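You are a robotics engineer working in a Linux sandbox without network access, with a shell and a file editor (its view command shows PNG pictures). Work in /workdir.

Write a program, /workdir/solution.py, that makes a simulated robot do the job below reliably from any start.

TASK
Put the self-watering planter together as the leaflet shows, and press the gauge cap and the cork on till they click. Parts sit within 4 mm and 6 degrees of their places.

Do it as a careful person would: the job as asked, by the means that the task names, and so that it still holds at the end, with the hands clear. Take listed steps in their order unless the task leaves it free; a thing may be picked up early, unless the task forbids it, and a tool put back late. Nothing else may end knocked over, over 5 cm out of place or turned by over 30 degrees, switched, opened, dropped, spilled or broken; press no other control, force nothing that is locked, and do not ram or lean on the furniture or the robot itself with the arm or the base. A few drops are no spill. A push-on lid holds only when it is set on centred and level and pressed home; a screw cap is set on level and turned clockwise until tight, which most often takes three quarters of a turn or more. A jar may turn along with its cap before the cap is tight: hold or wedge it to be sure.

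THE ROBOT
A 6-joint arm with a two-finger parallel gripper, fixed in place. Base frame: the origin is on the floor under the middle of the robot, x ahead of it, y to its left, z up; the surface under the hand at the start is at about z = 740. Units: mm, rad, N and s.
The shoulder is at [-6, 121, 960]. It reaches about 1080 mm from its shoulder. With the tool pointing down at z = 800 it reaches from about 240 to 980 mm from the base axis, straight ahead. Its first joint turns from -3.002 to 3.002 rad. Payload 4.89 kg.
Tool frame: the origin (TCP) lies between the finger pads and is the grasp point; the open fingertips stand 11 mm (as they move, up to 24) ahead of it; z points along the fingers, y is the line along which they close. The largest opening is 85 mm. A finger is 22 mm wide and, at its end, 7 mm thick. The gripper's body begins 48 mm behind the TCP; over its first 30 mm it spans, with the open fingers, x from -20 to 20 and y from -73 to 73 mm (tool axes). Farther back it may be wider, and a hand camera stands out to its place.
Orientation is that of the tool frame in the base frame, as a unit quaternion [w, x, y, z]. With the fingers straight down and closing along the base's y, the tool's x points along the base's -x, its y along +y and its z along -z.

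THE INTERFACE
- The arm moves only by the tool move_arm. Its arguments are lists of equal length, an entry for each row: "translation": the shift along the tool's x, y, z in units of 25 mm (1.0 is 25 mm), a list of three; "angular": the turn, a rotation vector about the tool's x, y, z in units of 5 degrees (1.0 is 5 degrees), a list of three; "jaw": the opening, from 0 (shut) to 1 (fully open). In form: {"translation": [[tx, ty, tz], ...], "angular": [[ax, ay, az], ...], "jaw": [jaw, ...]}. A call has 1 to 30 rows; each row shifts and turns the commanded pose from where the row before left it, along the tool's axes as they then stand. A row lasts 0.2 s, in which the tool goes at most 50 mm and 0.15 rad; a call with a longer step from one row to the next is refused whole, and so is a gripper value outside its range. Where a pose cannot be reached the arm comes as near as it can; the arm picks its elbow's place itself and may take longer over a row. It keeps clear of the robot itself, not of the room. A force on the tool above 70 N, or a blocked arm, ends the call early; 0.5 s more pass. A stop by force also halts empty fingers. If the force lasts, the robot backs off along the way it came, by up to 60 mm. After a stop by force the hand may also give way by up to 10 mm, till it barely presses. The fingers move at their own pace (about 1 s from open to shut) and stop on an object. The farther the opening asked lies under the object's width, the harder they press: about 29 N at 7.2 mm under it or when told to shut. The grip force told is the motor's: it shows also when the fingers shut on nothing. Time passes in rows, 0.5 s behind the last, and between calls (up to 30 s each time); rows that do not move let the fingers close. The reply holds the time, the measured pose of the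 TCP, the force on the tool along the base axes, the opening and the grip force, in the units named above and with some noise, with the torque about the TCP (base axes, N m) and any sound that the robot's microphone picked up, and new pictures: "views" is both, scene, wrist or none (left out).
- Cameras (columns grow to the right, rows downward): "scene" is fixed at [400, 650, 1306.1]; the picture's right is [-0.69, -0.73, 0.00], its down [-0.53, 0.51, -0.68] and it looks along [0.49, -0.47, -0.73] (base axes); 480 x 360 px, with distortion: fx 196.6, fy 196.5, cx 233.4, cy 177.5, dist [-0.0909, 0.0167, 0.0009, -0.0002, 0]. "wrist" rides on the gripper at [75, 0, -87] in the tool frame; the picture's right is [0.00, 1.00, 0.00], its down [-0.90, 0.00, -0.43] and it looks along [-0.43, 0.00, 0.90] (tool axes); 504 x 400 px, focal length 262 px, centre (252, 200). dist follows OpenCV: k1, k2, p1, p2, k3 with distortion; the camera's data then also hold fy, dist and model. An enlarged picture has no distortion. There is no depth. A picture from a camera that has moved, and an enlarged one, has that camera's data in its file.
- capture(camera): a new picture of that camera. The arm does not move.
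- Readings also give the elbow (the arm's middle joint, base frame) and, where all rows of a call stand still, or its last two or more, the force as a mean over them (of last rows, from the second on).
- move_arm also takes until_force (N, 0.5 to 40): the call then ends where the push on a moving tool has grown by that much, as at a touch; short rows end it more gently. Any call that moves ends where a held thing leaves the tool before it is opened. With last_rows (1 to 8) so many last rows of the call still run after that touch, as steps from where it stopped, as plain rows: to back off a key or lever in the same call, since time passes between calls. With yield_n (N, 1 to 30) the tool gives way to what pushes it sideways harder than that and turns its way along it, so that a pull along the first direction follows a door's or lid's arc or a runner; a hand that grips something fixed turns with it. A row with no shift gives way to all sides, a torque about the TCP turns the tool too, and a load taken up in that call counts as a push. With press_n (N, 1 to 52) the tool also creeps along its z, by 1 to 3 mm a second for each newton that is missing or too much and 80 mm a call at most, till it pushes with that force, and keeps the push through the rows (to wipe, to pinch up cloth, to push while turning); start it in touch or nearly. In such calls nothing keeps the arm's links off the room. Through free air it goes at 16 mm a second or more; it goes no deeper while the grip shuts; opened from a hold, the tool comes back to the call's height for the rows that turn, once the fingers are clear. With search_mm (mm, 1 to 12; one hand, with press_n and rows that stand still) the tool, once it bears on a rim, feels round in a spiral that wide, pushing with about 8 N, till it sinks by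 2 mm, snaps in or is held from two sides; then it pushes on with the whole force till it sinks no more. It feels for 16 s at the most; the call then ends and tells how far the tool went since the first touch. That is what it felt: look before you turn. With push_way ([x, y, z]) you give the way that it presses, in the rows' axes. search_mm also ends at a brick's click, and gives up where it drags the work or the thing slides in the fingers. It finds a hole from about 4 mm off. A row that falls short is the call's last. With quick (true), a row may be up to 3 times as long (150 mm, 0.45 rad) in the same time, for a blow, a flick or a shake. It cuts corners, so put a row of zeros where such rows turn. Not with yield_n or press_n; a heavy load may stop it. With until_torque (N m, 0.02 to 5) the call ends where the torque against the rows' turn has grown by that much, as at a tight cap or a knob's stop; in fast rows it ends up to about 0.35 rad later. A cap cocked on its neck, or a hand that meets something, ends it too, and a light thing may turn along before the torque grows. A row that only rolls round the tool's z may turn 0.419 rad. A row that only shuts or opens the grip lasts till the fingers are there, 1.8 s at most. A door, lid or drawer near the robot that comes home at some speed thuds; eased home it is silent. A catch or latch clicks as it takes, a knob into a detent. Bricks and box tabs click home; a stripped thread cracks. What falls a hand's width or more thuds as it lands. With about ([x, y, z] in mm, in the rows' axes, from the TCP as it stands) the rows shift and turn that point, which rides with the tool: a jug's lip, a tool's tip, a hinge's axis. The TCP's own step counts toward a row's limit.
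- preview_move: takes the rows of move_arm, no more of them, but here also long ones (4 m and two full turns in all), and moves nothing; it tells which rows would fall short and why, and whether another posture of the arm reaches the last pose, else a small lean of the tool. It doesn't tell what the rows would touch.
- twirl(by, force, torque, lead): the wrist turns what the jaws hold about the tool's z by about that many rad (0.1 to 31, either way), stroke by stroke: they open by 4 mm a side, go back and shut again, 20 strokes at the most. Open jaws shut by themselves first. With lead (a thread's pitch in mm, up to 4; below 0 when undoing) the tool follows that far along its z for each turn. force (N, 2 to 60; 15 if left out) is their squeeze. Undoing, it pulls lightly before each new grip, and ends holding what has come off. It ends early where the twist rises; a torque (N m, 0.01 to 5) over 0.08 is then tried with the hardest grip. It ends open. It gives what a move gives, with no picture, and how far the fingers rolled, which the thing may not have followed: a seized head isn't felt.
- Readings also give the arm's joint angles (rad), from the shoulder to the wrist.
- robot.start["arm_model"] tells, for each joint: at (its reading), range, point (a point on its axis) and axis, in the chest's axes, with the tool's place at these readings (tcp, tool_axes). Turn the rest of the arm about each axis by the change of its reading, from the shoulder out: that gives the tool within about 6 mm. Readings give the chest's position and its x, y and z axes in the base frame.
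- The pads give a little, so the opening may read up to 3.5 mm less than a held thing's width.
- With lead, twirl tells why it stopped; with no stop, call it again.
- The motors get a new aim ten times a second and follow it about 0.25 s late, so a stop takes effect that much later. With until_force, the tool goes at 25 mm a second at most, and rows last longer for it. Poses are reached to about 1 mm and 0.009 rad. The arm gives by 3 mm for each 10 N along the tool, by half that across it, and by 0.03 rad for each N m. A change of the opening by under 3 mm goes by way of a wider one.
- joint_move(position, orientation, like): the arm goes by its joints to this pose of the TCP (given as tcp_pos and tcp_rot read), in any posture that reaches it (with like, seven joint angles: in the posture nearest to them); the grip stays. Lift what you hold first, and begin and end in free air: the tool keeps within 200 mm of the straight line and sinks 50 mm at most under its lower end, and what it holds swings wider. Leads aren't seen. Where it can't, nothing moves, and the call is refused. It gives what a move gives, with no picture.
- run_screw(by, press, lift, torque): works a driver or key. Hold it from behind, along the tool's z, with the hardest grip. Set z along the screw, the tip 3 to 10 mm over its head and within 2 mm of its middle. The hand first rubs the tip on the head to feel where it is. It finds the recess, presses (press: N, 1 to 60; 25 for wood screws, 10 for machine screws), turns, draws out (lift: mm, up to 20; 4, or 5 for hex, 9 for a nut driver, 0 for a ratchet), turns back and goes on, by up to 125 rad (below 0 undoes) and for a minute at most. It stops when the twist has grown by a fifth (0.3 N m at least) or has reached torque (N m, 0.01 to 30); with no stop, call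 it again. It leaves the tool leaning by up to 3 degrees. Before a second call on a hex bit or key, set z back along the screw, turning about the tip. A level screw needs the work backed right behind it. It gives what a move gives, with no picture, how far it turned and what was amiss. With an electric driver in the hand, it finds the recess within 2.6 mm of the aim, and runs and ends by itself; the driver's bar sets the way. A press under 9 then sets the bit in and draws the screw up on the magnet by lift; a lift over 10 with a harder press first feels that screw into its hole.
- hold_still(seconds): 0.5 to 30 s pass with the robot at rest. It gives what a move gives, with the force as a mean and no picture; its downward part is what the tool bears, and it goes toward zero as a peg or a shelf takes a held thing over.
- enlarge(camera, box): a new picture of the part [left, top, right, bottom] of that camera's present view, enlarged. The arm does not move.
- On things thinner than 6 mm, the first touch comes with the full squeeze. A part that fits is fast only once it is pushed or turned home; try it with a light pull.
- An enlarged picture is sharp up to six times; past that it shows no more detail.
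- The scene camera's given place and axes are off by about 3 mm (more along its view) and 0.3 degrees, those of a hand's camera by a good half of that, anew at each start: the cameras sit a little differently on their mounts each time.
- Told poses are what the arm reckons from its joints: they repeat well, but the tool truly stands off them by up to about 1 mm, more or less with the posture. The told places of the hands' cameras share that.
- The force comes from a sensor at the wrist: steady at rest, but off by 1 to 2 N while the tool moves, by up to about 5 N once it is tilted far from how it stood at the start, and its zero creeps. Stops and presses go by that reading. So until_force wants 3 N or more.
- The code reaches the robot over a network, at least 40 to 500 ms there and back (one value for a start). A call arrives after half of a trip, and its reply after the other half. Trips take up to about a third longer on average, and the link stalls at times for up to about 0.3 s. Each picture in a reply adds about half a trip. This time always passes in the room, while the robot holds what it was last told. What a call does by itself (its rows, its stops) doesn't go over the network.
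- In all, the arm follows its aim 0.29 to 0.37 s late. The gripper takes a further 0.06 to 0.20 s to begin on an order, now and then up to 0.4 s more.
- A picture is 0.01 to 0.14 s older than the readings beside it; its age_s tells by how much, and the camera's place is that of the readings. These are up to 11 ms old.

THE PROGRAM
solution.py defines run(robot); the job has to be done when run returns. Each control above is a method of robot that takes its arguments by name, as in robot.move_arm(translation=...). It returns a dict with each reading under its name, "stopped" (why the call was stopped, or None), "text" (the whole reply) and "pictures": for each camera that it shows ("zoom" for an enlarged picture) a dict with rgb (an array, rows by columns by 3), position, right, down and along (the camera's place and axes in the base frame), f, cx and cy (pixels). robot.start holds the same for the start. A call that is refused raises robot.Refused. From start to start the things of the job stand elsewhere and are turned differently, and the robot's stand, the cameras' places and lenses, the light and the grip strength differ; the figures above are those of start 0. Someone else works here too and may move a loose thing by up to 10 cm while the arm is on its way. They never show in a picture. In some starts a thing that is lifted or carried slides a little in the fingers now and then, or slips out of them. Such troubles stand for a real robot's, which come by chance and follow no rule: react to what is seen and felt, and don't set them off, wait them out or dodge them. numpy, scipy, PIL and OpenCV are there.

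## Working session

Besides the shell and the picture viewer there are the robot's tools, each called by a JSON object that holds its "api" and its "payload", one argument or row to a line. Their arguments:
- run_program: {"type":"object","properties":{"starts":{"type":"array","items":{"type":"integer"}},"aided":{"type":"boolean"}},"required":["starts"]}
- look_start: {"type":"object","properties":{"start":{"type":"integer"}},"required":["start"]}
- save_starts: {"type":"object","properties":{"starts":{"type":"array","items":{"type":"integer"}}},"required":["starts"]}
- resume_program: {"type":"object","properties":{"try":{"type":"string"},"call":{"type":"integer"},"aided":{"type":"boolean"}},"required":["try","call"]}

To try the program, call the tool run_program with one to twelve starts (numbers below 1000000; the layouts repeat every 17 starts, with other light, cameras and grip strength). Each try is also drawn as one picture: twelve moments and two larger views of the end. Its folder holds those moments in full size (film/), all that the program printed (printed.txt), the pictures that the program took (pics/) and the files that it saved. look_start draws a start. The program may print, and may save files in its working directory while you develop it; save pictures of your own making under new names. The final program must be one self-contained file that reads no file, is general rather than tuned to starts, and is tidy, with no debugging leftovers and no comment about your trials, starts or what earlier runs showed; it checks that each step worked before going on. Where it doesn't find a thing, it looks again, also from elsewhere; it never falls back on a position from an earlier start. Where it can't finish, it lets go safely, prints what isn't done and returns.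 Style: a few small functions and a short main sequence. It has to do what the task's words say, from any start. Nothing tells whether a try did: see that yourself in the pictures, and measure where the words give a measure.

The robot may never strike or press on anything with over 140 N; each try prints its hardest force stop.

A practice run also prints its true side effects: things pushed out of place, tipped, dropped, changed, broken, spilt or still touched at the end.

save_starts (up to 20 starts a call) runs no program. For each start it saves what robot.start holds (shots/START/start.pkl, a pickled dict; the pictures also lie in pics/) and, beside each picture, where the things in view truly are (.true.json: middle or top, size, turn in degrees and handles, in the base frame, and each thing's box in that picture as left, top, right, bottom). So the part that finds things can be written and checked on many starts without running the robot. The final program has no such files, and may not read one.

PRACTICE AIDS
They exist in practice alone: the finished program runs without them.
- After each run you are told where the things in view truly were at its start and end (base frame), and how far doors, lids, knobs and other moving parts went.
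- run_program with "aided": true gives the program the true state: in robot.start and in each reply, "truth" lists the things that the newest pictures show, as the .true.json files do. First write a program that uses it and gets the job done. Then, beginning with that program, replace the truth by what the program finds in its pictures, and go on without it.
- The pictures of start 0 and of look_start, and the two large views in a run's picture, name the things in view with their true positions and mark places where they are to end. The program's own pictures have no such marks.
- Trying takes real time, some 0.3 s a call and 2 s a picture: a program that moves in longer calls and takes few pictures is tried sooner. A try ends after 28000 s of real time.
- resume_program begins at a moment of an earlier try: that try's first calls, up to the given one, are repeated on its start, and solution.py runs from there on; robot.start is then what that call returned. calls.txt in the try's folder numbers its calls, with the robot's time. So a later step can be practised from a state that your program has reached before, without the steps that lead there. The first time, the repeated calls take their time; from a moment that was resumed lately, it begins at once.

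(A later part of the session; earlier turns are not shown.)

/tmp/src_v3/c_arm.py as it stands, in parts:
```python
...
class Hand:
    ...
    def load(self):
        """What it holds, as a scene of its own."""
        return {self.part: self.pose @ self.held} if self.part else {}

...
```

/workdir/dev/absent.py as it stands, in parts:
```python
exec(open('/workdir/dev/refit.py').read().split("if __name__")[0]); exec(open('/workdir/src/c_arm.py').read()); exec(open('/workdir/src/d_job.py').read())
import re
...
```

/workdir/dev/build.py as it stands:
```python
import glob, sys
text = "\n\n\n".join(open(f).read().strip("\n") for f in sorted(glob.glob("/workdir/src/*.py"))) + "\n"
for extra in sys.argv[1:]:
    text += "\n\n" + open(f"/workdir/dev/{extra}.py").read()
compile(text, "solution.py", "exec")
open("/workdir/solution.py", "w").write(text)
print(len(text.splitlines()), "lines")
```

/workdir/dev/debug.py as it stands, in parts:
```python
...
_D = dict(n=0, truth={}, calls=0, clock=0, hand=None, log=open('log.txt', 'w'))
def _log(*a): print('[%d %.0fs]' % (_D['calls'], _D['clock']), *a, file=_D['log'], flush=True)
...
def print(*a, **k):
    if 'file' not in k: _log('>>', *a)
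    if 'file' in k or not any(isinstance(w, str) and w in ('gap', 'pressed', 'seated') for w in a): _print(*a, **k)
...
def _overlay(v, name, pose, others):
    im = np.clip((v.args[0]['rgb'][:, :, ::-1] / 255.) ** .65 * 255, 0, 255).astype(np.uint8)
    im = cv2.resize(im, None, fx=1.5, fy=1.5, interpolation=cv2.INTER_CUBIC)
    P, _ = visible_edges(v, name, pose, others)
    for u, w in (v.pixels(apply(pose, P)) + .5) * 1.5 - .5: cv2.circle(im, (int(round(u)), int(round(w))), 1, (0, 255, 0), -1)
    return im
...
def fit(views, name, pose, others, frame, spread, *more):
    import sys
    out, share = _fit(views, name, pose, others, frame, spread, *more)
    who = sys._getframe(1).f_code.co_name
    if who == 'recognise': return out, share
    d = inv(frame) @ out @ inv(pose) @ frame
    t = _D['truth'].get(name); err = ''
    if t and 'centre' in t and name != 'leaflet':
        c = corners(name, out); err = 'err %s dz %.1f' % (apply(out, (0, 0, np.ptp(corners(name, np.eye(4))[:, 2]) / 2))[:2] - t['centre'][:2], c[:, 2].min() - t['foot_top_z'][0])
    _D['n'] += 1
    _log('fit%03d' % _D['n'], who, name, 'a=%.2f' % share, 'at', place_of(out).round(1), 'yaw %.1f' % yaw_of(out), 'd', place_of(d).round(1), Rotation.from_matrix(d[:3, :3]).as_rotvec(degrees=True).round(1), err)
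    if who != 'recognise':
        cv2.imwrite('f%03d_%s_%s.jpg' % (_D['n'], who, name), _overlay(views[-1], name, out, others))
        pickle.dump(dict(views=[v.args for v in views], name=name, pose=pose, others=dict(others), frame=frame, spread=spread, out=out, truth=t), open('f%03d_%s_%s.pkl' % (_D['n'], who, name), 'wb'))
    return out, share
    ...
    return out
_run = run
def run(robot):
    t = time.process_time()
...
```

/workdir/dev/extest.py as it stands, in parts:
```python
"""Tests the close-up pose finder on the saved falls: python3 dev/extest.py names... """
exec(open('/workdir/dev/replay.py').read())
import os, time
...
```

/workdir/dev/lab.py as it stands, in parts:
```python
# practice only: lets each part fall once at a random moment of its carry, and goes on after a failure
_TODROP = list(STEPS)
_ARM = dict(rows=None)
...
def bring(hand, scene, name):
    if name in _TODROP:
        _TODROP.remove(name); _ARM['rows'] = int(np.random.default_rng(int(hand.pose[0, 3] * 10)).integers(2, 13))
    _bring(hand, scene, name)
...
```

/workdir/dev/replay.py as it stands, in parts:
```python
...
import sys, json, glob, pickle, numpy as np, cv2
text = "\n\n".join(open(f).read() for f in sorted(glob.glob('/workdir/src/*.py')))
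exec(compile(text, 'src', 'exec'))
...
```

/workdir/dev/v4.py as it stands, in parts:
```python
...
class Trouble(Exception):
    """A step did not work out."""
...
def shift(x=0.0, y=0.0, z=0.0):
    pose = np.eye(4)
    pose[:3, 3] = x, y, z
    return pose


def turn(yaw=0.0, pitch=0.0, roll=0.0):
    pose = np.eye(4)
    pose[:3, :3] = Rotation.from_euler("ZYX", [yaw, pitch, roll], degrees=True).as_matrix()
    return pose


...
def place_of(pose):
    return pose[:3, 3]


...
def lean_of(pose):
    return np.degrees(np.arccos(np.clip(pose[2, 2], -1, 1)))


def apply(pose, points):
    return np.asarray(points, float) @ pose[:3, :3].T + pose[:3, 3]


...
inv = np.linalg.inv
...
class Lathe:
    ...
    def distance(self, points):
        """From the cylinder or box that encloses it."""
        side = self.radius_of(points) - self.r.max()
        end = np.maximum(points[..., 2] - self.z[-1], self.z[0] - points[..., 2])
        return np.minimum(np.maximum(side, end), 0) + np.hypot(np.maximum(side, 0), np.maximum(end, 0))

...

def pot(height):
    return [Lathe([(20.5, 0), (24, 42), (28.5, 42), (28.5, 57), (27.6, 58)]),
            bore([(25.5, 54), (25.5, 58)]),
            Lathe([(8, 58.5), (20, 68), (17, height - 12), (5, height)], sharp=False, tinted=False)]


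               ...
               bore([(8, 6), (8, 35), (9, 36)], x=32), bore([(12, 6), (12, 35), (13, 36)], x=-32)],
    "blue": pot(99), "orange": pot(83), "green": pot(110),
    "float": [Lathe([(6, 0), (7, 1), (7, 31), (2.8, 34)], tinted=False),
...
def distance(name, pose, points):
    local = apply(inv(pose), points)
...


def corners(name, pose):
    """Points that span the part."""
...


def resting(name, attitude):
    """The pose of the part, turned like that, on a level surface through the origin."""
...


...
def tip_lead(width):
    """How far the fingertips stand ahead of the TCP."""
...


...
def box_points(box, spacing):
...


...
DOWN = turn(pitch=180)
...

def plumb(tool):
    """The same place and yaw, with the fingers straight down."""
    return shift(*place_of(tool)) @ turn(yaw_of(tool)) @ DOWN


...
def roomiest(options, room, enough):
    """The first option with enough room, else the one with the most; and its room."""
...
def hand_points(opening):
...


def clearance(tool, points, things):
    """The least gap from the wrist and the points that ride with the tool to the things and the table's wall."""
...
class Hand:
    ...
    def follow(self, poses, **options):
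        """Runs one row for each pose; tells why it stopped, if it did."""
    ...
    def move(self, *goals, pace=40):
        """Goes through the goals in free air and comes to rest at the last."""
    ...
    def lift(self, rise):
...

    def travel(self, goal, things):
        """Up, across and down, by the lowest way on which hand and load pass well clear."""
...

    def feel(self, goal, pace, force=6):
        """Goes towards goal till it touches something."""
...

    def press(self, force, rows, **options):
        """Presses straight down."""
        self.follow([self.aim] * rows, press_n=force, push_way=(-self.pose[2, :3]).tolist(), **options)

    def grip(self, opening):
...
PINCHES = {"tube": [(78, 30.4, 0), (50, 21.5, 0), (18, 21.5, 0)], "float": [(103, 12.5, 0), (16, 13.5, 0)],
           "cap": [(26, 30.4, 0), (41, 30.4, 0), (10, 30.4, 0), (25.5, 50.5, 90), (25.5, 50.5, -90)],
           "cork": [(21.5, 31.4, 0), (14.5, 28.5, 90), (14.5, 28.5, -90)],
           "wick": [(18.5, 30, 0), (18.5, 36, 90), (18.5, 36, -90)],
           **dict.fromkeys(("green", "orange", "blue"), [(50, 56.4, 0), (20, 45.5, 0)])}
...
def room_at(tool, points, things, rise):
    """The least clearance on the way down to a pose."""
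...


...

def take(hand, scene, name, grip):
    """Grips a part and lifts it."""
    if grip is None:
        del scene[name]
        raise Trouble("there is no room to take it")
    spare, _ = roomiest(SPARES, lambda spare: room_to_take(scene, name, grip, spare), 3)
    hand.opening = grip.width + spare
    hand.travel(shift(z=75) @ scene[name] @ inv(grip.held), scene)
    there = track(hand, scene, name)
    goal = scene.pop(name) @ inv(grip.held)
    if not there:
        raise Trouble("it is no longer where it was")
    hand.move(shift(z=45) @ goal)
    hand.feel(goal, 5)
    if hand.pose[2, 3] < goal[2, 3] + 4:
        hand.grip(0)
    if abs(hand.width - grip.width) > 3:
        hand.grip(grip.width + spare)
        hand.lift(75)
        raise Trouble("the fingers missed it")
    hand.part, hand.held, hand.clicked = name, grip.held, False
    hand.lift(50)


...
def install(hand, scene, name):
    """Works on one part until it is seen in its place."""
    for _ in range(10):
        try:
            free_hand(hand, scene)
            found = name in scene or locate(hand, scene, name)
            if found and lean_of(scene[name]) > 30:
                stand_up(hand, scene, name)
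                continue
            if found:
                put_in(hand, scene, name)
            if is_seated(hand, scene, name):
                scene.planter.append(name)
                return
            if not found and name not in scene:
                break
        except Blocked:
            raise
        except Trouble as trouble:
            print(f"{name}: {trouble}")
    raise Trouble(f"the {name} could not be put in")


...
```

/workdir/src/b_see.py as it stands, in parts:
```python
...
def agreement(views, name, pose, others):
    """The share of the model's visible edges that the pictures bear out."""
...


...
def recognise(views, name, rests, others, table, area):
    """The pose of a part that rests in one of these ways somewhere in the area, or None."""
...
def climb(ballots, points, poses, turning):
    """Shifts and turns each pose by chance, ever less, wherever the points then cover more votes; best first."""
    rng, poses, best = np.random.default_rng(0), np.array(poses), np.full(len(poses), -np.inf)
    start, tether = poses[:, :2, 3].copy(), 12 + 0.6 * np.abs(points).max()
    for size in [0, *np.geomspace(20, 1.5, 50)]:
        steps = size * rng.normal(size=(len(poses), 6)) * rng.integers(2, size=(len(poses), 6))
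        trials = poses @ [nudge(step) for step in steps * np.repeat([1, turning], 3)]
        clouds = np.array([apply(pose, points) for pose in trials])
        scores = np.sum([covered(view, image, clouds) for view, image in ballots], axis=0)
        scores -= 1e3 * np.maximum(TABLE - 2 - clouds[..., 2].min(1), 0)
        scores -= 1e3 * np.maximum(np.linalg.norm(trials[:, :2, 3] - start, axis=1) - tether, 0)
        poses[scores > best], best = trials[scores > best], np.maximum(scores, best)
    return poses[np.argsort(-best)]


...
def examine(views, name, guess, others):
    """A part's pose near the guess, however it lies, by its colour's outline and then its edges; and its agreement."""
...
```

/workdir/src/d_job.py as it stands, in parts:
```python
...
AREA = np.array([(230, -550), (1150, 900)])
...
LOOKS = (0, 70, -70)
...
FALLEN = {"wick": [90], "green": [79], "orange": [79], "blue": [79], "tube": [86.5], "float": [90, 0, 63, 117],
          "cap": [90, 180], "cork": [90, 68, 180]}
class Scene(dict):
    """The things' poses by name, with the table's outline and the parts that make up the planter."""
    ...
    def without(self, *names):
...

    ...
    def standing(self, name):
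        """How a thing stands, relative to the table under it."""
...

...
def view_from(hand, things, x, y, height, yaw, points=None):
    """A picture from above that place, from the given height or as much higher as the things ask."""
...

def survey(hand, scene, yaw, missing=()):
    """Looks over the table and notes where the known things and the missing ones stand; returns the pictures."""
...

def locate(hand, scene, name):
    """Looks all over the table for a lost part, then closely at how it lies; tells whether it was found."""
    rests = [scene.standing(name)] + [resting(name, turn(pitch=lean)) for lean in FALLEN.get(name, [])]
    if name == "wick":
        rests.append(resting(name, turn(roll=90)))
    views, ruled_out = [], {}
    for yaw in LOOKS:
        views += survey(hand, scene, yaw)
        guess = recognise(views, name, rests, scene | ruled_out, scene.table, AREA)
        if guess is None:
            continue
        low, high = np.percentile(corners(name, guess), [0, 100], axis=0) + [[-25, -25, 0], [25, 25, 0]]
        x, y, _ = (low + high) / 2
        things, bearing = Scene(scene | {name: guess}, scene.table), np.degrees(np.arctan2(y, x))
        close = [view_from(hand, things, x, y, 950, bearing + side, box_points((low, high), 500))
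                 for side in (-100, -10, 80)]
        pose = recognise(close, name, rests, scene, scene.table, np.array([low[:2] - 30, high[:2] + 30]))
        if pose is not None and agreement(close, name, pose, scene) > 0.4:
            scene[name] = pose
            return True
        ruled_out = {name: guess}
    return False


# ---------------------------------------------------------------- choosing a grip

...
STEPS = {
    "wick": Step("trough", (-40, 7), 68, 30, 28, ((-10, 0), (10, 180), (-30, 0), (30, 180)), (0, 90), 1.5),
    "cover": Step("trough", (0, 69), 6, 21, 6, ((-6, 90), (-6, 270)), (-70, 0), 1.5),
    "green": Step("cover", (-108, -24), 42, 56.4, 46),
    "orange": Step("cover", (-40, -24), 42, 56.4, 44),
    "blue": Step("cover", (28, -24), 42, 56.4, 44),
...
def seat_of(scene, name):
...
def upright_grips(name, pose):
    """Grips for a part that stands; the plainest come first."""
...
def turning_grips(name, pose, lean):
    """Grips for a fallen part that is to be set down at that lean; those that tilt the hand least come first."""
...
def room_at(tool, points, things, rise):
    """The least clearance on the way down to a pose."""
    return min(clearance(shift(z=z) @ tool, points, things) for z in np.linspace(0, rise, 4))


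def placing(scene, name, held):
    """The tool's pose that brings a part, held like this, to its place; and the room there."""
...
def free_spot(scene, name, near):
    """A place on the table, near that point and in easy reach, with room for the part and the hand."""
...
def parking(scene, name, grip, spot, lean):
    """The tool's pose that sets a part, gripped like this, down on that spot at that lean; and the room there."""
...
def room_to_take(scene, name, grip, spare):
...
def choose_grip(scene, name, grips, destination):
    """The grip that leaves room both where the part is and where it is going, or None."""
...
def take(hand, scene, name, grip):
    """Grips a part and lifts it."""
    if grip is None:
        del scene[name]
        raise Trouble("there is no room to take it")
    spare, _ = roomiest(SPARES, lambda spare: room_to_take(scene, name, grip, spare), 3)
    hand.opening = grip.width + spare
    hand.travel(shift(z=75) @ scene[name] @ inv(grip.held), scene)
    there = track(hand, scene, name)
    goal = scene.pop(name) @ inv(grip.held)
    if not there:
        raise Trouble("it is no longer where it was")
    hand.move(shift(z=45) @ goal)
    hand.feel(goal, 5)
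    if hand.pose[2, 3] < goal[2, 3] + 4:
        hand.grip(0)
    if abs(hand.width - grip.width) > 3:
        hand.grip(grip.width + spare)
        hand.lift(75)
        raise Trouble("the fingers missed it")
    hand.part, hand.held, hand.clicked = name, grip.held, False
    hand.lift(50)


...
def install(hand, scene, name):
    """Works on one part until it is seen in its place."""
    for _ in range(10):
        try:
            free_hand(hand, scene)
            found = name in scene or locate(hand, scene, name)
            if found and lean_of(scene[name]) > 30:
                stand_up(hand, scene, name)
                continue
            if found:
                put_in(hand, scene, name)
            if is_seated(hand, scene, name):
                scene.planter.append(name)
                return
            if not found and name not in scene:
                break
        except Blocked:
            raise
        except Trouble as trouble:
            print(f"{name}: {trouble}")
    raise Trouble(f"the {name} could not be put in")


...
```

```bash
cd /workdir && python3 - <<'EOF'
def sub(path, old, new):
    s = open(path).read(); assert s.count(old) == 1, (path, old, s.count(old)); open(path, 'w').write(s.replace(old, new))
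import glob
def anywhere(old, new):
    hits = [f for f in glob.glob('/workdir/src/*.py') if old in open(f).read()]
    assert len(hits) == 1, (old, hits); sub(hits[0], old, new)
anywhere("def pot(height):", "def pot(height, tinted_plant=False):")
anywhere("(5, height)], sharp=False, tinted=False)]", "(5, height)], sharp=False, tinted=tinted_plant)]")
anywhere('"green": pot(110),', '"green": pot(110, True),')
anywhere("12 + 0.6 * np.abs(points).max()", "10 + np.abs(points).max()")
old = open('/workdir/src/d_job.py').read() if 'def locate' in open('/workdir/src/d_job.py').read() else None
path = [f for f in glob.glob('/workdir/src/*.py') if 'def locate' in open(f).read()][0]
s = open(path).read()
a = s.index("def locate("); b = s.index("# ---------------------------------------------------------------- choosing a grip")
s = s[:a] + '''def inspect(hand, scene, name, guess, rests):
    """Looks closely at a part from three sides; returns its pose, or None if it isn't there."""
    low, high = np.percentile(corners(name, guess), [0, 100], axis=0) + [[-25, -25, 0], [25, 25, 0]]
    x, y, _ = (low + high) / 2
    things, bearing = Scene(scene | {name: guess}, scene.table), np.degrees(np.arctan2(y, x))
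    views = [view_from(hand, things, x, y, max(950, high[2] + 130), bearing + side, box_points((low, high), 500))
             for side in (-100, -10, 80)]
    plain = recognise(views, name, rests, scene, scene.table, np.array([low[:2] - 30, high[:2] + 30]))
    pose, share = examine(views, name, guess if plain is None else plain, scene)
    if plain is not None and (plain_share := agreement(views, name, plain, scene)) > share - 0.08:
        pose, share = plain, plain_share
    return pose if share > 0.4 else None


def locate(hand, scene, name):
    """Looks for a lost part all over the table, then also on the planter; tells whether it was found."""
    rests = [scene.standing(name)] + [resting(name, turn(pitch=lean)) for lean in FALLEN.get(name, [])]
    if name == "wick":
        rests.append(resting(name, turn(roll=90)))
    views, ruled_out, aloft = [], {}, []
    for yaw in LOOKS:
        views += survey(hand, scene, yaw)
        guess = recognise(views, name, rests + aloft, scene | ruled_out, scene.table, AREA)
        if guess is not None:
            if (pose := inspect(hand, scene, name, guess, rests)) is not None:
                scene[name] = pose
                return True
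            ruled_out = {name: guess}
        aloft = [shift(z=85) @ rest for rest in rests]
    return False


''' + s[b:]
open(path, 'w').write(s)
anywhere('''def plumb(tool):''', '''def above(tool, rise):
    """The pose drawn back upwards, in the plane of the pads."""
    return shift(*np.cross(tool[:3, 1], np.cross([0, 0, rise], tool[:3, 1]))) @ tool


def plumb(tool):''')
anywhere("clearance(shift(z=z) @ tool, points, things) for z in", "clearance(above(tool, z), points, things) for z in")
anywhere("hand.travel(shift(z=75) @ scene[name] @ inv(grip.held), scene)", "hand.travel(above(scene[name] @ inv(grip.held), 75), scene)")
anywhere("hand.move(shift(z=45) @ goal)", "hand.move(above(goal, 45))")
anywhere("if found and lean_of(scene[name]) > 30:", "if found and name in FALLEN and lean_of(scene[name]) > 30:")
EOF
cat > dev/griptest.py <<'EOF'
"""Which of the saved falls can be gripped."""
exec(open('/workdir/dev/replay.py').read())
import time
for name in sys.argv[1:]:
    out = []
    for f in sorted(glob.glob(f'/workdir/runs/034_*/found_{name}.pkl')):
        d = pickle.load(open(f.replace('found_', 'fall_'), 'rb')); t = d['truth'][name]
        flat, fa, pose, share = pickle.load(open(f, 'rb'))
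        if fa > share - .08: pose = flat
        scene = Scene({n: p for n, p in d['scene'].items() if n in ('leaflet',) or n not in d['truth'] or np.linalg.norm(place_of(p)[:2] - d['truth'][n]['centre'][:2]) < 10}, d['table'])
        if distance('trough', scene['trough'], np.array(t['centre'])) < 0: continue
        for n in list(STEPS)[:list(STEPS).index(name)]: scene[n] = seat_of(scene, n)
        scene[name] = pose
        if name in FALLEN and lean_of(pose) > 30:
            spot = free_spot(scene, name, place_of(pose))
            for lean in (0, FALLEN[name][0]):
                grip = choose_grip(scene, name, turning_grips(name, pose, lean), lambda grip: parking(scene, name, grip, spot, lean))
                if grip is not None: break
            how = 'up' if lean == 0 else 'lay'
        else:
            grip = choose_grip(scene, name, upright_grips(name, pose), lambda grip: placing(scene, name, grip.held)); how = 'put'
        near = min((distance(n, p, corners(name, pose)).min(), n) for n, p in scene.without(name).items())
        out.append('%s t%d ' % (f.split('start')[1][:2], t['tilt']) + ('NONE(%s %.0f)' % near[::-1] if grip is None else '%s %.0f' % (how, room_to_take(scene, name, grip, 8))))
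    print(name, ' | '.join(out), flush=True)
EOF
export OMP_NUM_THREADS=1; (OUT=/tmp/m1.png python3 dev/extest.py green > /tmp/o1.txt 2>&1; python3 dev/griptest.py green orange blue >> /tmp/o1.txt 2>&1 ) & OUT=/tmp/m2.png ONLY=61,60 python3 dev/extest.py cover > /tmp/o2.txt 2>&1; python3 dev/griptest.py wick cover tube float cap cork >> /tmp/o2.txt 2>&1; wait; cat /tmp/o1.txt /tmp/o2.txt
```

```text
52 green t79 OK  a=0.64 err [ 1. -0. -1.] dt -1 | flat a=0.61 err 2 dt -1 13s
53 green t34 OK  a=0.71 err [ 1.  0. -0.] dt -1 | flat a=0.40 err 7 dt -34 13s
54 green t79 OK  a=0.59 err [-1. -1. -3.] dt 0 | flat a=0.59 err 2 dt -1 12s
55 green t79 OK  a=0.69 err [ 1. -0. -3.] dt -0 | flat a=0.68 err 2 dt -0 13s
56 green t0 OK  a=0.66 err [-0.  1. -2.] dt 5 | flat a=0.63 err 2 dt 0 12s
57 green t0 OK  a=0.63 err [-1. -1.  1.] dt 2 | flat a=0.61 err 1 dt 0 13s
58 green t15 OK  a=0.73 err [-0.  0. -0.] dt -0 | flat a=0.52 err 3 dt -15 11s
59 green t0 OK  a=0.64 err [ 0. -0. -2.] dt 1 | flat a=0.58 err 1 dt 0 12s
60 green t39 OK  a=0.70 err [ 1.  0. -1.] dt -1 | flat a=0.40 err 8 dt -39 15s
61 green t79 OK  a=0.65 err [-0. -2. -0.] dt 0 | flat a=0.65 err 2 dt 0 13s
green 52 t79 up 9 | 54 t79 up -2 | 55 t79 up 36 | 57 t0 put 24 | 59 t0 put 15 | 60 t39 up 7 | 61 t79 up 16
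orange 52 t81 up 12 | 53 t79 up 18 | 54 t79 up 4 | 55 t79 NONE(blue -2) | 56 t79 up 103 | 58 t0 put 19 | 59 t79 up 39
blue 52 t79 up 38 | 53 t79 up 55 | 54 t0 put 42 | 56 t87 up 41 | 58 t79 up 91 | 60 t63 up -1 | 61 t0 put 21
60 cover t16 OK  a=0.74 err [0. 0. 0.] dt -1 | flat a=0.28 err 64 dt -16 43s
61 cover t29 BAD a=0.37 err [ -1.   9. -29.] dt 146 | flat a=0.29 err 138 dt -29 40s
wick 52 t0 put 15 | 54 t0 NONE(cover 19) | 55 t0 put 7 | 56 t90 lay 89 | 57 t9 lay 15 | 58 t0 put 58 | 59 t0 put 81 | 60 t90 NONE(trough 3) | 61 t0 NONE(trough 24)
cover 52 t175 NONE(blue 61) | 53 t14 put 60 | 54 t141 NONE(leaflet -1) | 55 t0 put 6 | 56 t147 NONE(trough 15) | 57 t0 put 68 | 59 t0 put 31 | 60 t16 put 91 | 61 t29 put 50
tube 53 t87 up 1 | 54 t49 up 16 | 55 t87 up 1 | 57 t2 put 4 | 61 t87 up 94
float 53 t90 up 23 | 54 t90 lay 3 | 55 t90 lay 64 | 61 t90 up 53
cap 53 t0 put 15 | 54 t90 up 87 | 55 t0 put 14 | 58 t0 put 76 | 59 t48 up 2 | 60 t90 up 1
cork 55 t67 up 59 | 57 t97 NONE(trough -2)
```

```bash
cd /workdir && cat > dev/edit.py <<'EOF'
import glob
def anywhere(old, new):
    hits = [f for f in glob.glob('/workdir/src/*.py') if old in open(f).read()]
    assert len(hits) == 1, (old, hits)
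    s = open(hits[0]).read(); assert s.count(old) == 1, (old, s.count(old)); open(hits[0], 'w').write(s.replace(old, new))
EOF
python3 - <<'EOF'
exec(open('/workdir/dev/edit.py').read())
anywhere('''    def press(self, force, rows, **options):
        """Presses straight down."""
        self.follow([self.aim] * rows, press_n=force, push_way=(-self.pose[2, :3]).tolist(), **options)
''', '''    def press(self, force, rows, slide=(0, 0, 0), **options):
        """Presses straight down, and slides by so much meanwhile."""
        poses = [shift(*way) @ self.aim for way in np.linspace((0, 0, 0), slide, rows)]
        self.follow(poses, press_n=force, push_way=(-self.pose[2, :3]).tolist(), **options)
''')
anywhere('''def take(hand, scene, name, grip):
    """Grips a part and lifts it."""
    if grip is None:
        del scene[name]
        raise Trouble("there is no room to take it")
''', '''def draw_out(hand, scene, name):
    """Drags a hemmed-in part towards the open, under the shut fingertips."""
    def room_along(way):
        return sum(min(distance(other, at, points + share * way).min() for other, at in others.items())
                   for share in (0.3, 1))

    def room_for(tool):
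        return min(room_at(shift(*share * way) @ tool, hand_points(0), others, 40) for share in (0, 1))

    points, others = corners(name, scene[name]), scene.without(name)
    way = max((apply(turn(yaw), (50, 0, 0)) for yaw in range(0, 360, 20)), key=room_along)
    top = shift(*apply(scene[name], (0, 0, PINCHES[name][0][0]))[:2], points[:, 2].max())
    tools = (top @ turn(yaw, tilt) @ DOWN @ shift(z=-tip_lead(0)) for tilt in (0, 20, 40) for yaw in range(0, 360, 15))
    tool, room = roomiest(tools, room_for, 5)
    if room > 0:
        hand.opening = 0
        hand.travel(above(tool, 20), scene)
        hand.feel(shift(z=-8) @ tool, 2.5)
        hand.press(8, 15, way)
        hand.lift(75)


def take(hand, scene, name, grip):
    """Grips a part and lifts it."""
    if grip is None:
        if name in PINCHES:
            draw_out(hand, scene, name)
        del scene[name]
        raise Trouble("there was no room to take it")
''')
anywhere('''            found = name in scene or locate(hand, scene, name)
            if found and name in FALLEN and lean_of(scene[name]) > 30:
''', '''            found = name in scene or locate(hand, scene, name)
            if found and name == "cover" and lean_of(scene[name]) > 90:
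                break
            if found and name in FALLEN and lean_of(scene[name]) > 30:
''')
s = open('/workdir/dev/lab.py').read()
s = s.replace("_TODROP.remove(name); _ARM['rows'] = int(np.random.default_rng(int(hand.pose[0, 3] * 10)).integers(2, 13))",
"""_TODROP.remove(name); rng = np.random.default_rng(int(hand.pose[0, 3] * 10))
        if rng.random() < _CHANCE.get(name, .6): _ARM['rows'] = int(rng.integers(9, 15) if name == 'wick' else rng.integers(3, 10))""")
s = s.replace("_TODROP = list(STEPS)", "_TODROP = list(STEPS); _CHANCE = dict(wick=1, cover=.6)")
open('/workdir/dev/lab.py', 'w').write(s)
s = open('/workdir/dev/debug.py').read()
s = s.replace("if who == 'recognise': return out, share", "if who in ('recognise', 'examine', '<listcomp>'): return out, share")
s = s.replace("_run = run\n", """_examine = examine
def examine(views, name, guess, others):
    t = time.process_time(); out, share = _examine(views, name, guess, others); _D['n'] += 1
    _log('   examine', name, corners(name, out).mean(0).round(), round(lean_of(out)), '%.2f %.1fs' % (share, time.process_time() - t))
    cv2.imwrite('e%03d_%s.jpg' % (_D['n'], name), np.hstack([cv2.resize(_overlay(v, name, out, others), (400, 320)) for v in views])); return out, share
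_draw = draw_out
def draw_out(hand, scene, name):
    before = _D['truth'][name]['centre']; _draw(hand, scene, name); _log('>>', name, 'drawn', before, _D['truth'][name]['centre'], _D['truth'][name]['tilt'])
_run = run
""")
open('/workdir/dev/debug.py', 'w').write(s)
EOF
python3 dev/build.py debug lab
```

```text
1421 lines
```

{"api": "run_program", "payload": {
  "starts": [51,60,61],
  "aided": true
}}

```text
start 51: the program ran to its end; ended at 1545 s after 533 calls; force stops 0; side effects: planter pot orange was dropped, not set down; planter pot green was dropped, not set down; planter wick was dropped, not set down; picture: runs/035_start51/film.png
truly, at the start (base frame, mm): clay wick middle [615.0, 543.0, 758.0], turned -33.0 degrees; bamboo cover middle [635.0, 297.0, 758.0], turned -92.0 degrees; green potted succulent middle [504.0, -18.0, 795.0], turned 106.0 degrees; orange potted succulent middle [460.0, 153.0, 782.0], turned -141.0 degrees; blue potted succulent middle [728.0, -102.0, 789.0], turned 107.0 degrees; gauge tube middle [576.0, 21.0, 788.0], turned 140.0 degrees; red float middle [909.0, 50.0, 803.0], turned -128.0 degrees; gauge cap middle [860.0, 397.0, 765.0], turned -57.0 degrees; filler cork middle [827.0, 568.0, 755.0], turned -174.0 degrees
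truly, at the end (base frame, mm): bamboo cover middle [770.0, 300.0, 827.0], turned -90.0 degrees; green potted succulent middle [771.0, 407.0, 840.0], turned 94.0 degrees; orange potted succulent middle [771.0, 339.0, 827.0], turned -79.0 degrees; blue potted succulent middle [771.0, 271.0, 834.0], turned -117.0 degrees; gauge tube middle [771.0, 172.0, 805.0], turned -80.0 degrees; red float middle [771.0, 171.0, 818.0], turned 80.0 degrees; gauge cap middle [771.0, 172.0, 871.0], turned -61.0 degrees; filler cork middle [770.0, 217.0, 846.0], turned -130.0 degrees; ceramic trough middle [770.0, 300.0, 777.0], turned -90.0 degrees; gauge holder middle [929.0, 75.0, 758.0], turned -128.0 degrees; planter leaflet middle [1034.0, 422.0, 873.0], turned -86.0 degrees

start 60: the program ran to its end; ended at 832 s after 240 calls; force stops 1, the hardest at 84 N; side effects: none; picture: runs/035_start60/film.png
truly, at the start (base frame, mm): clay wick middle [719.0, 647.0, 758.0], turned -87.0 degrees; bamboo cover middle [510.0, 271.0, 758.0], turned 146.0 degrees; green potted succulent middle [895.0, -89.0, 795.0], turned 35.0 degrees; orange potted succulent middle [538.0, -13.0, 782.0], turned 38.0 degrees; blue potted succulent middle [765.0, -133.0, 789.0], turned 52.0 degrees; gauge tube middle [869.0, 106.0, 788.0], turned -38.0 degrees; red float middle [777.0, -25.0, 803.0], turned -99.0 degrees; gauge cap middle [587.0, 435.0, 765.0], turned 62.0 degrees; filler cork middle [814.0, 448.0, 755.0], turned 104.0 degrees
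truly, at the end (base frame, mm): bamboo cover middle [724.0, 246.0, 827.0], turned -107.0 degrees; green potted succulent middle [602.0, 203.0, 770.0], turned -34.0 degrees; orange potted succulent middle [538.0, -13.0, 782.0], turned 38.0 degrees; blue potted succulent middle [765.0, -133.0, 789.0], turned 52.0 degrees; gauge tube middle [869.0, 106.0, 788.0], turned -38.0 degrees; red float middle [777.0, -25.0, 803.0], turned -99.0 degrees; gauge cap middle [587.0, 435.0, 765.0], turned 62.0 degrees; filler cork middle [814.0, 448.0, 755.0], turned 104.0 degrees; ceramic trough middle [724.0, 245.0, 777.0], turned -107.0 degrees; gauge holder middle [783.0, 6.0, 758.0], turned -99.0 degrees

start 61: the program ran to its end; ended at 1544 s after 510 calls; force stops 0; side effects: none; picture: runs/035_start61/film.png
truly, at the start (base frame, mm): clay wick middle [737.0, 499.0, 758.0], turned 30.0 degrees; bamboo cover middle [500.0, 170.0, 758.0], turned -28.0 degrees; green potted succulent middle [879.0, 152.0, 795.0], turned 82.0 degrees; orange potted succulent middle [661.0, -114.0, 782.0], turned 126.0 degrees; blue potted succulent middle [874.0, -188.0, 789.0], turned -118.0 degrees; gauge tube middle [606.0, 20.0, 788.0], turned -168.0 degrees; red float middle [839.0, -63.0, 803.0], turned -94.0 degrees; gauge cap middle [566.0, 471.0, 765.0], turned -91.0 degrees; filler cork middle [863.0, 397.0, 755.0], turned -78.0 degrees
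truly, at the end (base frame, mm): bamboo cover middle [770.0, 199.0, 827.0], turned -90.0 degrees; green potted succulent middle [770.0, 306.0, 840.0], turned 142.0 degrees; orange potted succulent middle [770.0, 238.0, 827.0], turned 171.0 degrees; blue potted succulent middle [770.0, 171.0, 834.0], turned -73.0 degrees; gauge tube middle [770.0, 71.0, 805.0], turned -123.0 degrees; red float middle [770.0, 70.0, 818.0], turned -49.0 degrees; gauge cap middle [770.0, 71.0, 871.0], turned -139.0 degrees; filler cork middle [771.0, 116.0, 859.0], turned 136.0 degrees; ceramic trough middle [770.0, 200.0, 777.0], turned -90.0 degrees; gauge holder middle [841.0, -32.0, 758.0], turned -94.0 degrees; planter leaflet middle [1053.0, 219.0, 873.0], turned -86.0 degrees
```

```bash
cd /workdir && cat > dev/brief.py <<'EOF'
import sys, re
for d in sys.argv[1:]:
    print('==', d); line = []
    for l in open(d + '/log.txt'):
        if '>>' in l or 'examine' in l or 'force' in l and 'stopped' in l:
            n = re.match(r'\[(\d+)', l)[1]; t = l.split(']', 1)[1].replace('>>', '').strip()
            if ' gap ' in t: t = 'g' + t.split()[-1 - ('snap' in t)].strip(']') if not t.endswith(' ]') else 'g' + t.split()[-2]
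            t = re.sub(r'\.0\b|\.(?=[ \]])', '', t); t = re.sub(r'lab drop at row (\d+).*', r'DROP\1', t)
            if t.endswith(': dropped'): continue
            line.append(t[:110])
            if 'seated' in t or 'FAILED' in t or 'SKIP' in t or 'Stopped' in t:
                if len(line) > 2 or 'seated' not in t: print(n, '; '.join(line))
                line = []
    if line: print('; '.join(line))
EOF
python3 dev/brief.py runs/035_start*
```

```text
== runs/035_start51
93 DROP12; examine wick [664 403 770] 180 0.77 9.7s; located wick [664 403 770] lean 180 truth [663, 402, 776] 0; mv 16 {'until_force': 4} [471.3, 577.8, 839] F [2.1, 2, 2.3] w 30  stopped in row 12: the force on the tool ch; mv 17 {'until_force': 4} [489, 575.5, 769.1] F [1.5, 0.4, -0.7] w 30  stopped in row 10: the force on the tool; mv 16 {'until_force': 6} [770.4, 333.5, 797] F [0.2, -1, -1.5] w 30  stopped in row 16: the force on the tool ; g0.4; wick seated
111 mv 9 {'until_force': 6} [770.1, 305.9, 838.6] F [-0.7, -0.9, 1.4] w 20.8  stopped in row 9: the force on the t; g0.6; cover seated
155 DROP4; examine green [555  63 798] 1 0.70 11.0s; located green [555  63 799] lean 0 truth [554, 64, 795] 0; mv 30 {'until_force': 6} [771.1, 406.9, 850.7] F [-0.2, -0.4, 0.7] w 56.8  stopped in row 30: the force on the; g-0.6; green seated
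210 DROP4; examine orange [482 207 768] 79 0.60 11.2s; located orange [482 207 768] lean 78 truth [494, 205, 767] 79; mv 16 {'until_force': 4} [531.7, 201.2, 801.9] F [0.7, 0, 2.1] w 56  stopped in row 10: the force on the tool ; mv 30 {'until_force': 6} [770.6, 338.8, 849] F [0.5, -0.9, 0.6] w 56  stopped in row 30: the force on the tool; g-0.4; orange seated
269 DROP4; examine blue [781 -82 769] 78 0.61 11.2s; located blue [781 -81 769] lean 78 truth [776, -75, 769] 79; mv 16 {'until_force': 4} [743.5, -28.3, 798.8] F [-0.4, 1.1, -1.9] w 56  stopped in row 12: the force on the t; mv 1 {'until_force': 6} [770.5, 271.2, 848.2] F [0.7, 0.1, -0.4] w 56.8  stopped in row 1: the force on the to; g-0.3; blue seated
326 DROP3; examine tube [599 -20 767] 115 0.28 12.6s; located tube [620  18 753] lean 87 truth [627, 27, 753] 87; mv 16 {'until_force': 4} [641.3, 50.9, 831.2] F [-0.9, -0.4, -1.2] w 30.8  stopped in row 12: the force on the; mv 17 {'until_force': 6} [769.8, 171.3, 852.1] F [-0.1, 0.5, 0] w 30.4  stopped in row 17: the force on the to; g0.2; tube seated
399 DROP6; examine float [751 160 840] 150 0.47 9.4s; located float [751 160 840] lean 150 truth [790, 154, 884] 0; float: it is no longer where it was; examine float [739 108 745] 91 0.65 11.7s; located float [739 108 745] lean 91 truth [746, 110, 747] 90; mv 16 {'until_force': 4} [767.9, 15.6, 855.1] F [0.9, 2.2, 1.3] w 12.7  stopped in row 11: the force on the to; mv 30 {'until_force': 6} [770.8, 172.1, 881.9] F [0, 0.3, 0] w 12.7  stopped in row 30: the force on the tool ; g0.1; float seated
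512 DROP5; examine cap [855 385 755] 90 0.61 12.2s; located cap [855 385 755] lean 90 truth [852, 380, 756] 90; mv 12 {'until_force': 6} [853.6, 379.2, 794.6] F [1.3, 0.4, 0.1] w 0  stopped in row 12: the force on the tool; cap drawn [852, 380, 756] [856, 372, 756] 90; cap: there was no room to take it; examine cap [859 378 755] 90 0.62 12.1s; located cap [859 378 755] lean 90 truth [856, 372, 756] 90; mv 12 {'until_force': 6} [856.9, 371.7, 794.2] F [0.3, -0.3, 0.3] w 0  stopped in row 12: the force on the too; cap drawn [856, 372, 756] [871, 351, 756] 90; cap: there was no room to take it; examine cap [874 357 754] 90 0.60 11.2s; located cap [874 357 755] lean 90 truth [871, 351, 756] 90; mv 17 {'until_force': 4} [569, 306.8, 775.4] F [0.7, -0.4, 0.4] w 30.8  stopped in row 11: the force on the to; mv 17 {'until_force': 4} [605.5, 335.6, 781.2] F [0.7, -1.6, 1] w 30  stopped in row 11: the force on the tool; mv 11 {'until_force': 6} [770.1, 172.2, 889.1] F [0.7, 0, -0.1] w 30.8  stopped in row 11: the force on the to; g1.3; cap seated snap
532 mv 14 {'until_force': 6} [770.1, 211.1, 877] F [0.1, 0.7, -2.2] w 31.2  stopped in row 11: the force on the to; g4.3; cork seated snap
== runs/035_start60
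133 DROP11; examine wick [682 298 765] 0 0.84 10.1s; located wick [681 294 764] lean 0 truth [681, 296, 758] 0; mv 12 {'until_force': 6} [681.5, 295.9, 801] F [0, 0.4, 0.5] w 0  stopped in row 12: the force on the tool cha; wick drawn [681, 296, 758] [691, 340, 758] 0; wick: there was no room to take it; examine wick [691 338 764] 1 0.76 9.0s; located wick [691 342 764] lean 0 truth [691, 340, 758] 0; mv 12 {'until_force': 6} [691, 339.3, 800.7] F [-0.4, 0.2, 0.9] w 0  stopped in row 12: the force on the tool ; wick drawn [691, 340, 758] [674, 378, 758] 0; wick: there was no room to take it; examine wick [675 376 752] 179 0.80 8.6s; located wick [674 379 764] lean 0 truth [674, 378, 758] 0; mv 16 {'until_force': 6} [770.2, 248.8, 803.2] F [-1.4, -0.5, -1.9] w 30.1  stopped in row 15: the force on th; mv 5 {'until_force': 9} [770.2, 248.8, 803.2] F [-1.7, -0.9, -2] w 30.1  stopped in row 4: the force on the to; mv 5 {'until_force': 12} [770.1, 248.9, 803.2] F [-1.4, -0.2, -2.1] w 30.1  stopped in row 4: the force on the; g2.7; mv 16 {'until_force': 6} [770.1, 248.9, 803.3] F [-0.7, -0.4, -1.9] w 30.1  stopped in row 14: the force on th; mv 5 {'until_force': 9} [769.7, 248.8, 803.2] F [-0.9, -0.2, -2.5] w 30.1  stopped in row 4: the force on the ; mv 5 {'until_force': 12} [769.9, 248.7, 803.2] F [-4.8, -0.1, 1.6] w 30.1  stopped in row 5: the force on the ; g2.7; mv 16 {'until_force': 6} [770.7, 248.9, 803.5] F [-1.7, -0.2, -1.5] w 30.1  stopped in row 15: the force on th; mv 5 {'until_force': 9} [770.6, 248.8, 803.5] F [-0.8, -0.3, -2.1] w 30.1  stopped in row 4: the force on the ; mv 5 {'until_force': 12} [770.7, 248.8, 803.5] F [-1.8, -0.8, -1.2] w 30.1  stopped in row 5: the force on the; g2.3; wick seated
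192 DROP7; examine cover [575 265 789] 15 0.75 28.4s; located cover [575 265 789] lean 15 truth [585, 265, 796] 15; cover: it is no longer where it was; examine cover [577 213 789] 15 0.75 29.0s; located cover [577 213 789] lean 15 truth [586, 216, 796] 15; mv 9 {'until_force': 6} [770.6, 256, 838.7] F [-0.9, 0.6, -1.4] w 20.8  stopped in row 9: the force on the too; g0.6; cover seated
228 DROP9; examine green [874 183 796] 41 0.70 12.7s; located green [874 183 796] lean 41 truth [871, 183, 793] 42; mv 4  [586, 160.4, 830.3] F [-5, -1.8, 4.8] w 56.1  stopped in row 2: the force on the tool passed its limit a; Stopped: the arm met something (stopped in row 2: the force on the tool passed its limit at 84 N (the readings
mv 19 {'until_force': 4} [588.6, 178, 821.8] F [-3.5, 0.3, -0.1] w 56.1  stopped in row 3: the force on the to
== runs/035_start61
91 DROP12; examine wick [680 234 764] 1 0.86 9.8s; located wick [680 234 764] lean 0 truth [680, 237, 758] 0; mv 12 {'until_force': 6} [680.4, 235.7, 801.2] F [-0.3, -0.6, 0.6] w 0  stopped in row 12: the force on the to; wick drawn [680, 237, 758] [673, 280, 758] 0; wick: there was no room to take it; examine wick [673 277 751] 179 0.91 8.6s; located wick [673 277 764] lean 0 truth [673, 280, 758] 0; mv 16 {'until_force': 6} [770.4, 202.1, 801.7] F [-1.6, -1.6, -0.9] w 29.9  stopped in row 16: the force on th; g-0.6; wick seated
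111 mv 9 {'until_force': 6} [771.5, 205.2, 842.9] F [0.1, -0.5, -0.8] w 20.7  stopped in row 7: the force on the t; mv 6 {'until_force': 9} [770.8, 205, 839.3] F [-0.2, -0.7, 1.6] w 20.7  stopped in row 6: the force on the too; g-0.1; cover seated
129 mv 30 {'until_force': 6} [770.3, 305.3, 851] F [0.6, -0.2, 0.7] w 56.4  stopped in row 30: the force on the to; g-0.4; green seated
147 mv 30 {'until_force': 6} [770.6, 237.5, 848.3] F [0.1, -0.7, 1.2] w 56.4  stopped in row 30: the force on the ; g-0.4; orange seated
167 mv 30 {'until_force': 6} [770.4, 169.4, 849] F [-0.7, -0.3, 0.6] w 56.8  stopped in row 30: the force on the t; g-0.1; blue seated
187 mv 17 {'until_force': 6} [770.1, 70.8, 852.2] F [-0.7, -0.6, 1] w 29.9  stopped in row 17: the force on the to; g-0.; tube seated
206 mv 30 {'until_force': 6} [770.3, 70.2, 882.3] F [-0.3, -0.1, 0.8] w 12.8  stopped in row 30: the force on the ; g0.2; float seated
264 DROP6; examine cap [507 408 755] 90 0.49 9.9s; located cap [507 408 755] lean 90 truth [501, 412, 756] 90; mv 17 {'until_force': 4} [485.4, 438.9, 780] F [1, -1.4, 1] w 30.8  stopped in row 11: the force on the tool c; mv 11 {'until_force': 6} [770.2, 71, 889.8] F [-0.4, -0.6, 1.5] w 30.4  stopped in row 9: the force on the too; g1.7; cap seated snap
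509 DROP9; examine cork [934 239 758] 142 0.70 8.0s; located cork [934 239 758] lean 142 truth [933, 240, 760] 142; mv 9 {'until_force': 6} [935.4, 222.1, 809] F [-1.3, -1.1, 0.6] w 52  stopped in row 4: the force on the tool ; cork: the fingers missed it; examine cork [940 239 756] 158 0.69 8.1s; located cork [940 239 756] lean 158 truth [939, 240, 759] 159; mv 12 {'until_force': 6} [938.2, 246.5, 799.7] F [-0.2, 2.5, 2] w 0  stopped in row 11: the force on the tool ; cork drawn [939, 240, 759] [939, 240, 758] 160; cork: there was no room to take it; examine cork [939 239 756] 160 0.69 7.2s; located cork [939 239 756] lean 160 truth [939, 240, 758] 160; mv 12 {'until_force': 6} [936.9, 248.6, 798.6] F [-0.2, 1.6, 1.4] w 0  stopped in row 11: the force on the too; cork drawn [939, 240, 758] [938, 240, 758] 162; cork: there was no room to take it; examine cork [939 239 755] 162 0.70 8.0s; located cork [939 239 755] lean 162 truth [938, 240, 758] 162; mv 12 {'until_force': 6} [937.9, 247.4, 798.4] F [0.2, 2.3, 2.1] w 0  stopped in row 12: the force on the tool; cork drawn [938, 240, 758] [938, 240, 758] 163; cork: there was no room to take it; examine cork [939 239 755] 164 0.73 8.1s; located cork [939 239 755] lean 164 truth [938, 240, 758] 163; mv 12 {'until_force': 6} [937.2, 246.5, 798.6] F [0.5, 2.3, 1.2] w 0  stopped in row 11: the force on the tool; cork drawn [938, 240, 758] [938, 240, 758] 165; cork: there was no room to take it; examine cork [939 239 755] 165 0.71 8.3s; located cork [939 239 755] lean 165 truth [938, 240, 758] 165; mv 12 {'until_force': 6} [935.4, 247, 798] F [0.1, 1.8, 0.8] w 0  stopped in row 11: the force on the tool cha; cork drawn [938, 240, 758] [939, 238, 754] 180; cork: there was no room to take it; examine cork [940 237 745] 0 0.72 7.9s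; located cork [940 237 745] lean 0 truth [939, 238, 754] 180; mv 14 {'until_force': 6} [770.6, 119.9, 876.5] F [-0.1, 0.1, 1.1] w 31.6  stopped in row 7: the force on the t; mv 11 {'until_force': 9} [770.6, 119.7, 876] F [0.2, -0.2, 0.5] w 31.6  stopped in row 5: the force on the too; mv 10 {'until_force': 12} [770.5, 120.2, 874.9] F [-0.3, 0.5, 0.6] w 31.6  stopped in row 6: the force on the ; g10.8; mv 14 {'until_force': 6} [770.6, 119.3, 874.8] F [0.1, 0, 1.2] w 31.6  stopped in row 9: the force on the tool; mv 9 {'until_force': 9} [770.8, 119.3, 873.8] F [0, 0.2, 0.3] w 31.6  stopped in row 5: the force on the tool ; mv 9 {'until_force': 12} [770.7, 119.1, 873.1] F [0.2, 0.3, 0.4] w 31.6  stopped in row 7: the force on the to; g8.2; mv 22 {'until_force': 6} [769.9, 115, 898.4] F [-0.6, 0, 0.8] w 0  stopped in row 18: the force on the tool ch; cork top press False; cork NOT SEATED; mv 14 {'until_force': 6} [770.3, 116.9, 876] F [-1.1, -0.4, 1.4] w 31.6  stopped in row 9: the force on the to; mv 9 {'until_force': 9} [770.4, 116.7, 875.2] F [-1.2, -0.4, 0.7] w 31.6  stopped in row 5: the force on the t; mv 8 {'until_force': 12} [770.5, 116.5, 874.4] F [-0.6, -0.6, 0.8] w 31.6  stopped in row 6: the force on the ; g7.7; mv 22 {'until_force': 6} [770.3, 114.9, 898.1] F [-0.5, -0.2, 1.2] w 0  stopped in row 18: the force on the to; cork top press False; cork NOT SEATED; mv 14 {'until_force': 6} [770.7, 120.8, 873.3] F [0.3, 1.2, 0.6] w 31.6  stopped in row 13: the force on the t; g2.7; mv 22 {'until_force': 6} [770.6, 115.6, 898.1] F [-0.6, 0.7, 1.3] w 0  stopped in row 17: the force on the too; cork top press False; cork NOT SEATED; cork FAILED the cork could not be put in
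```

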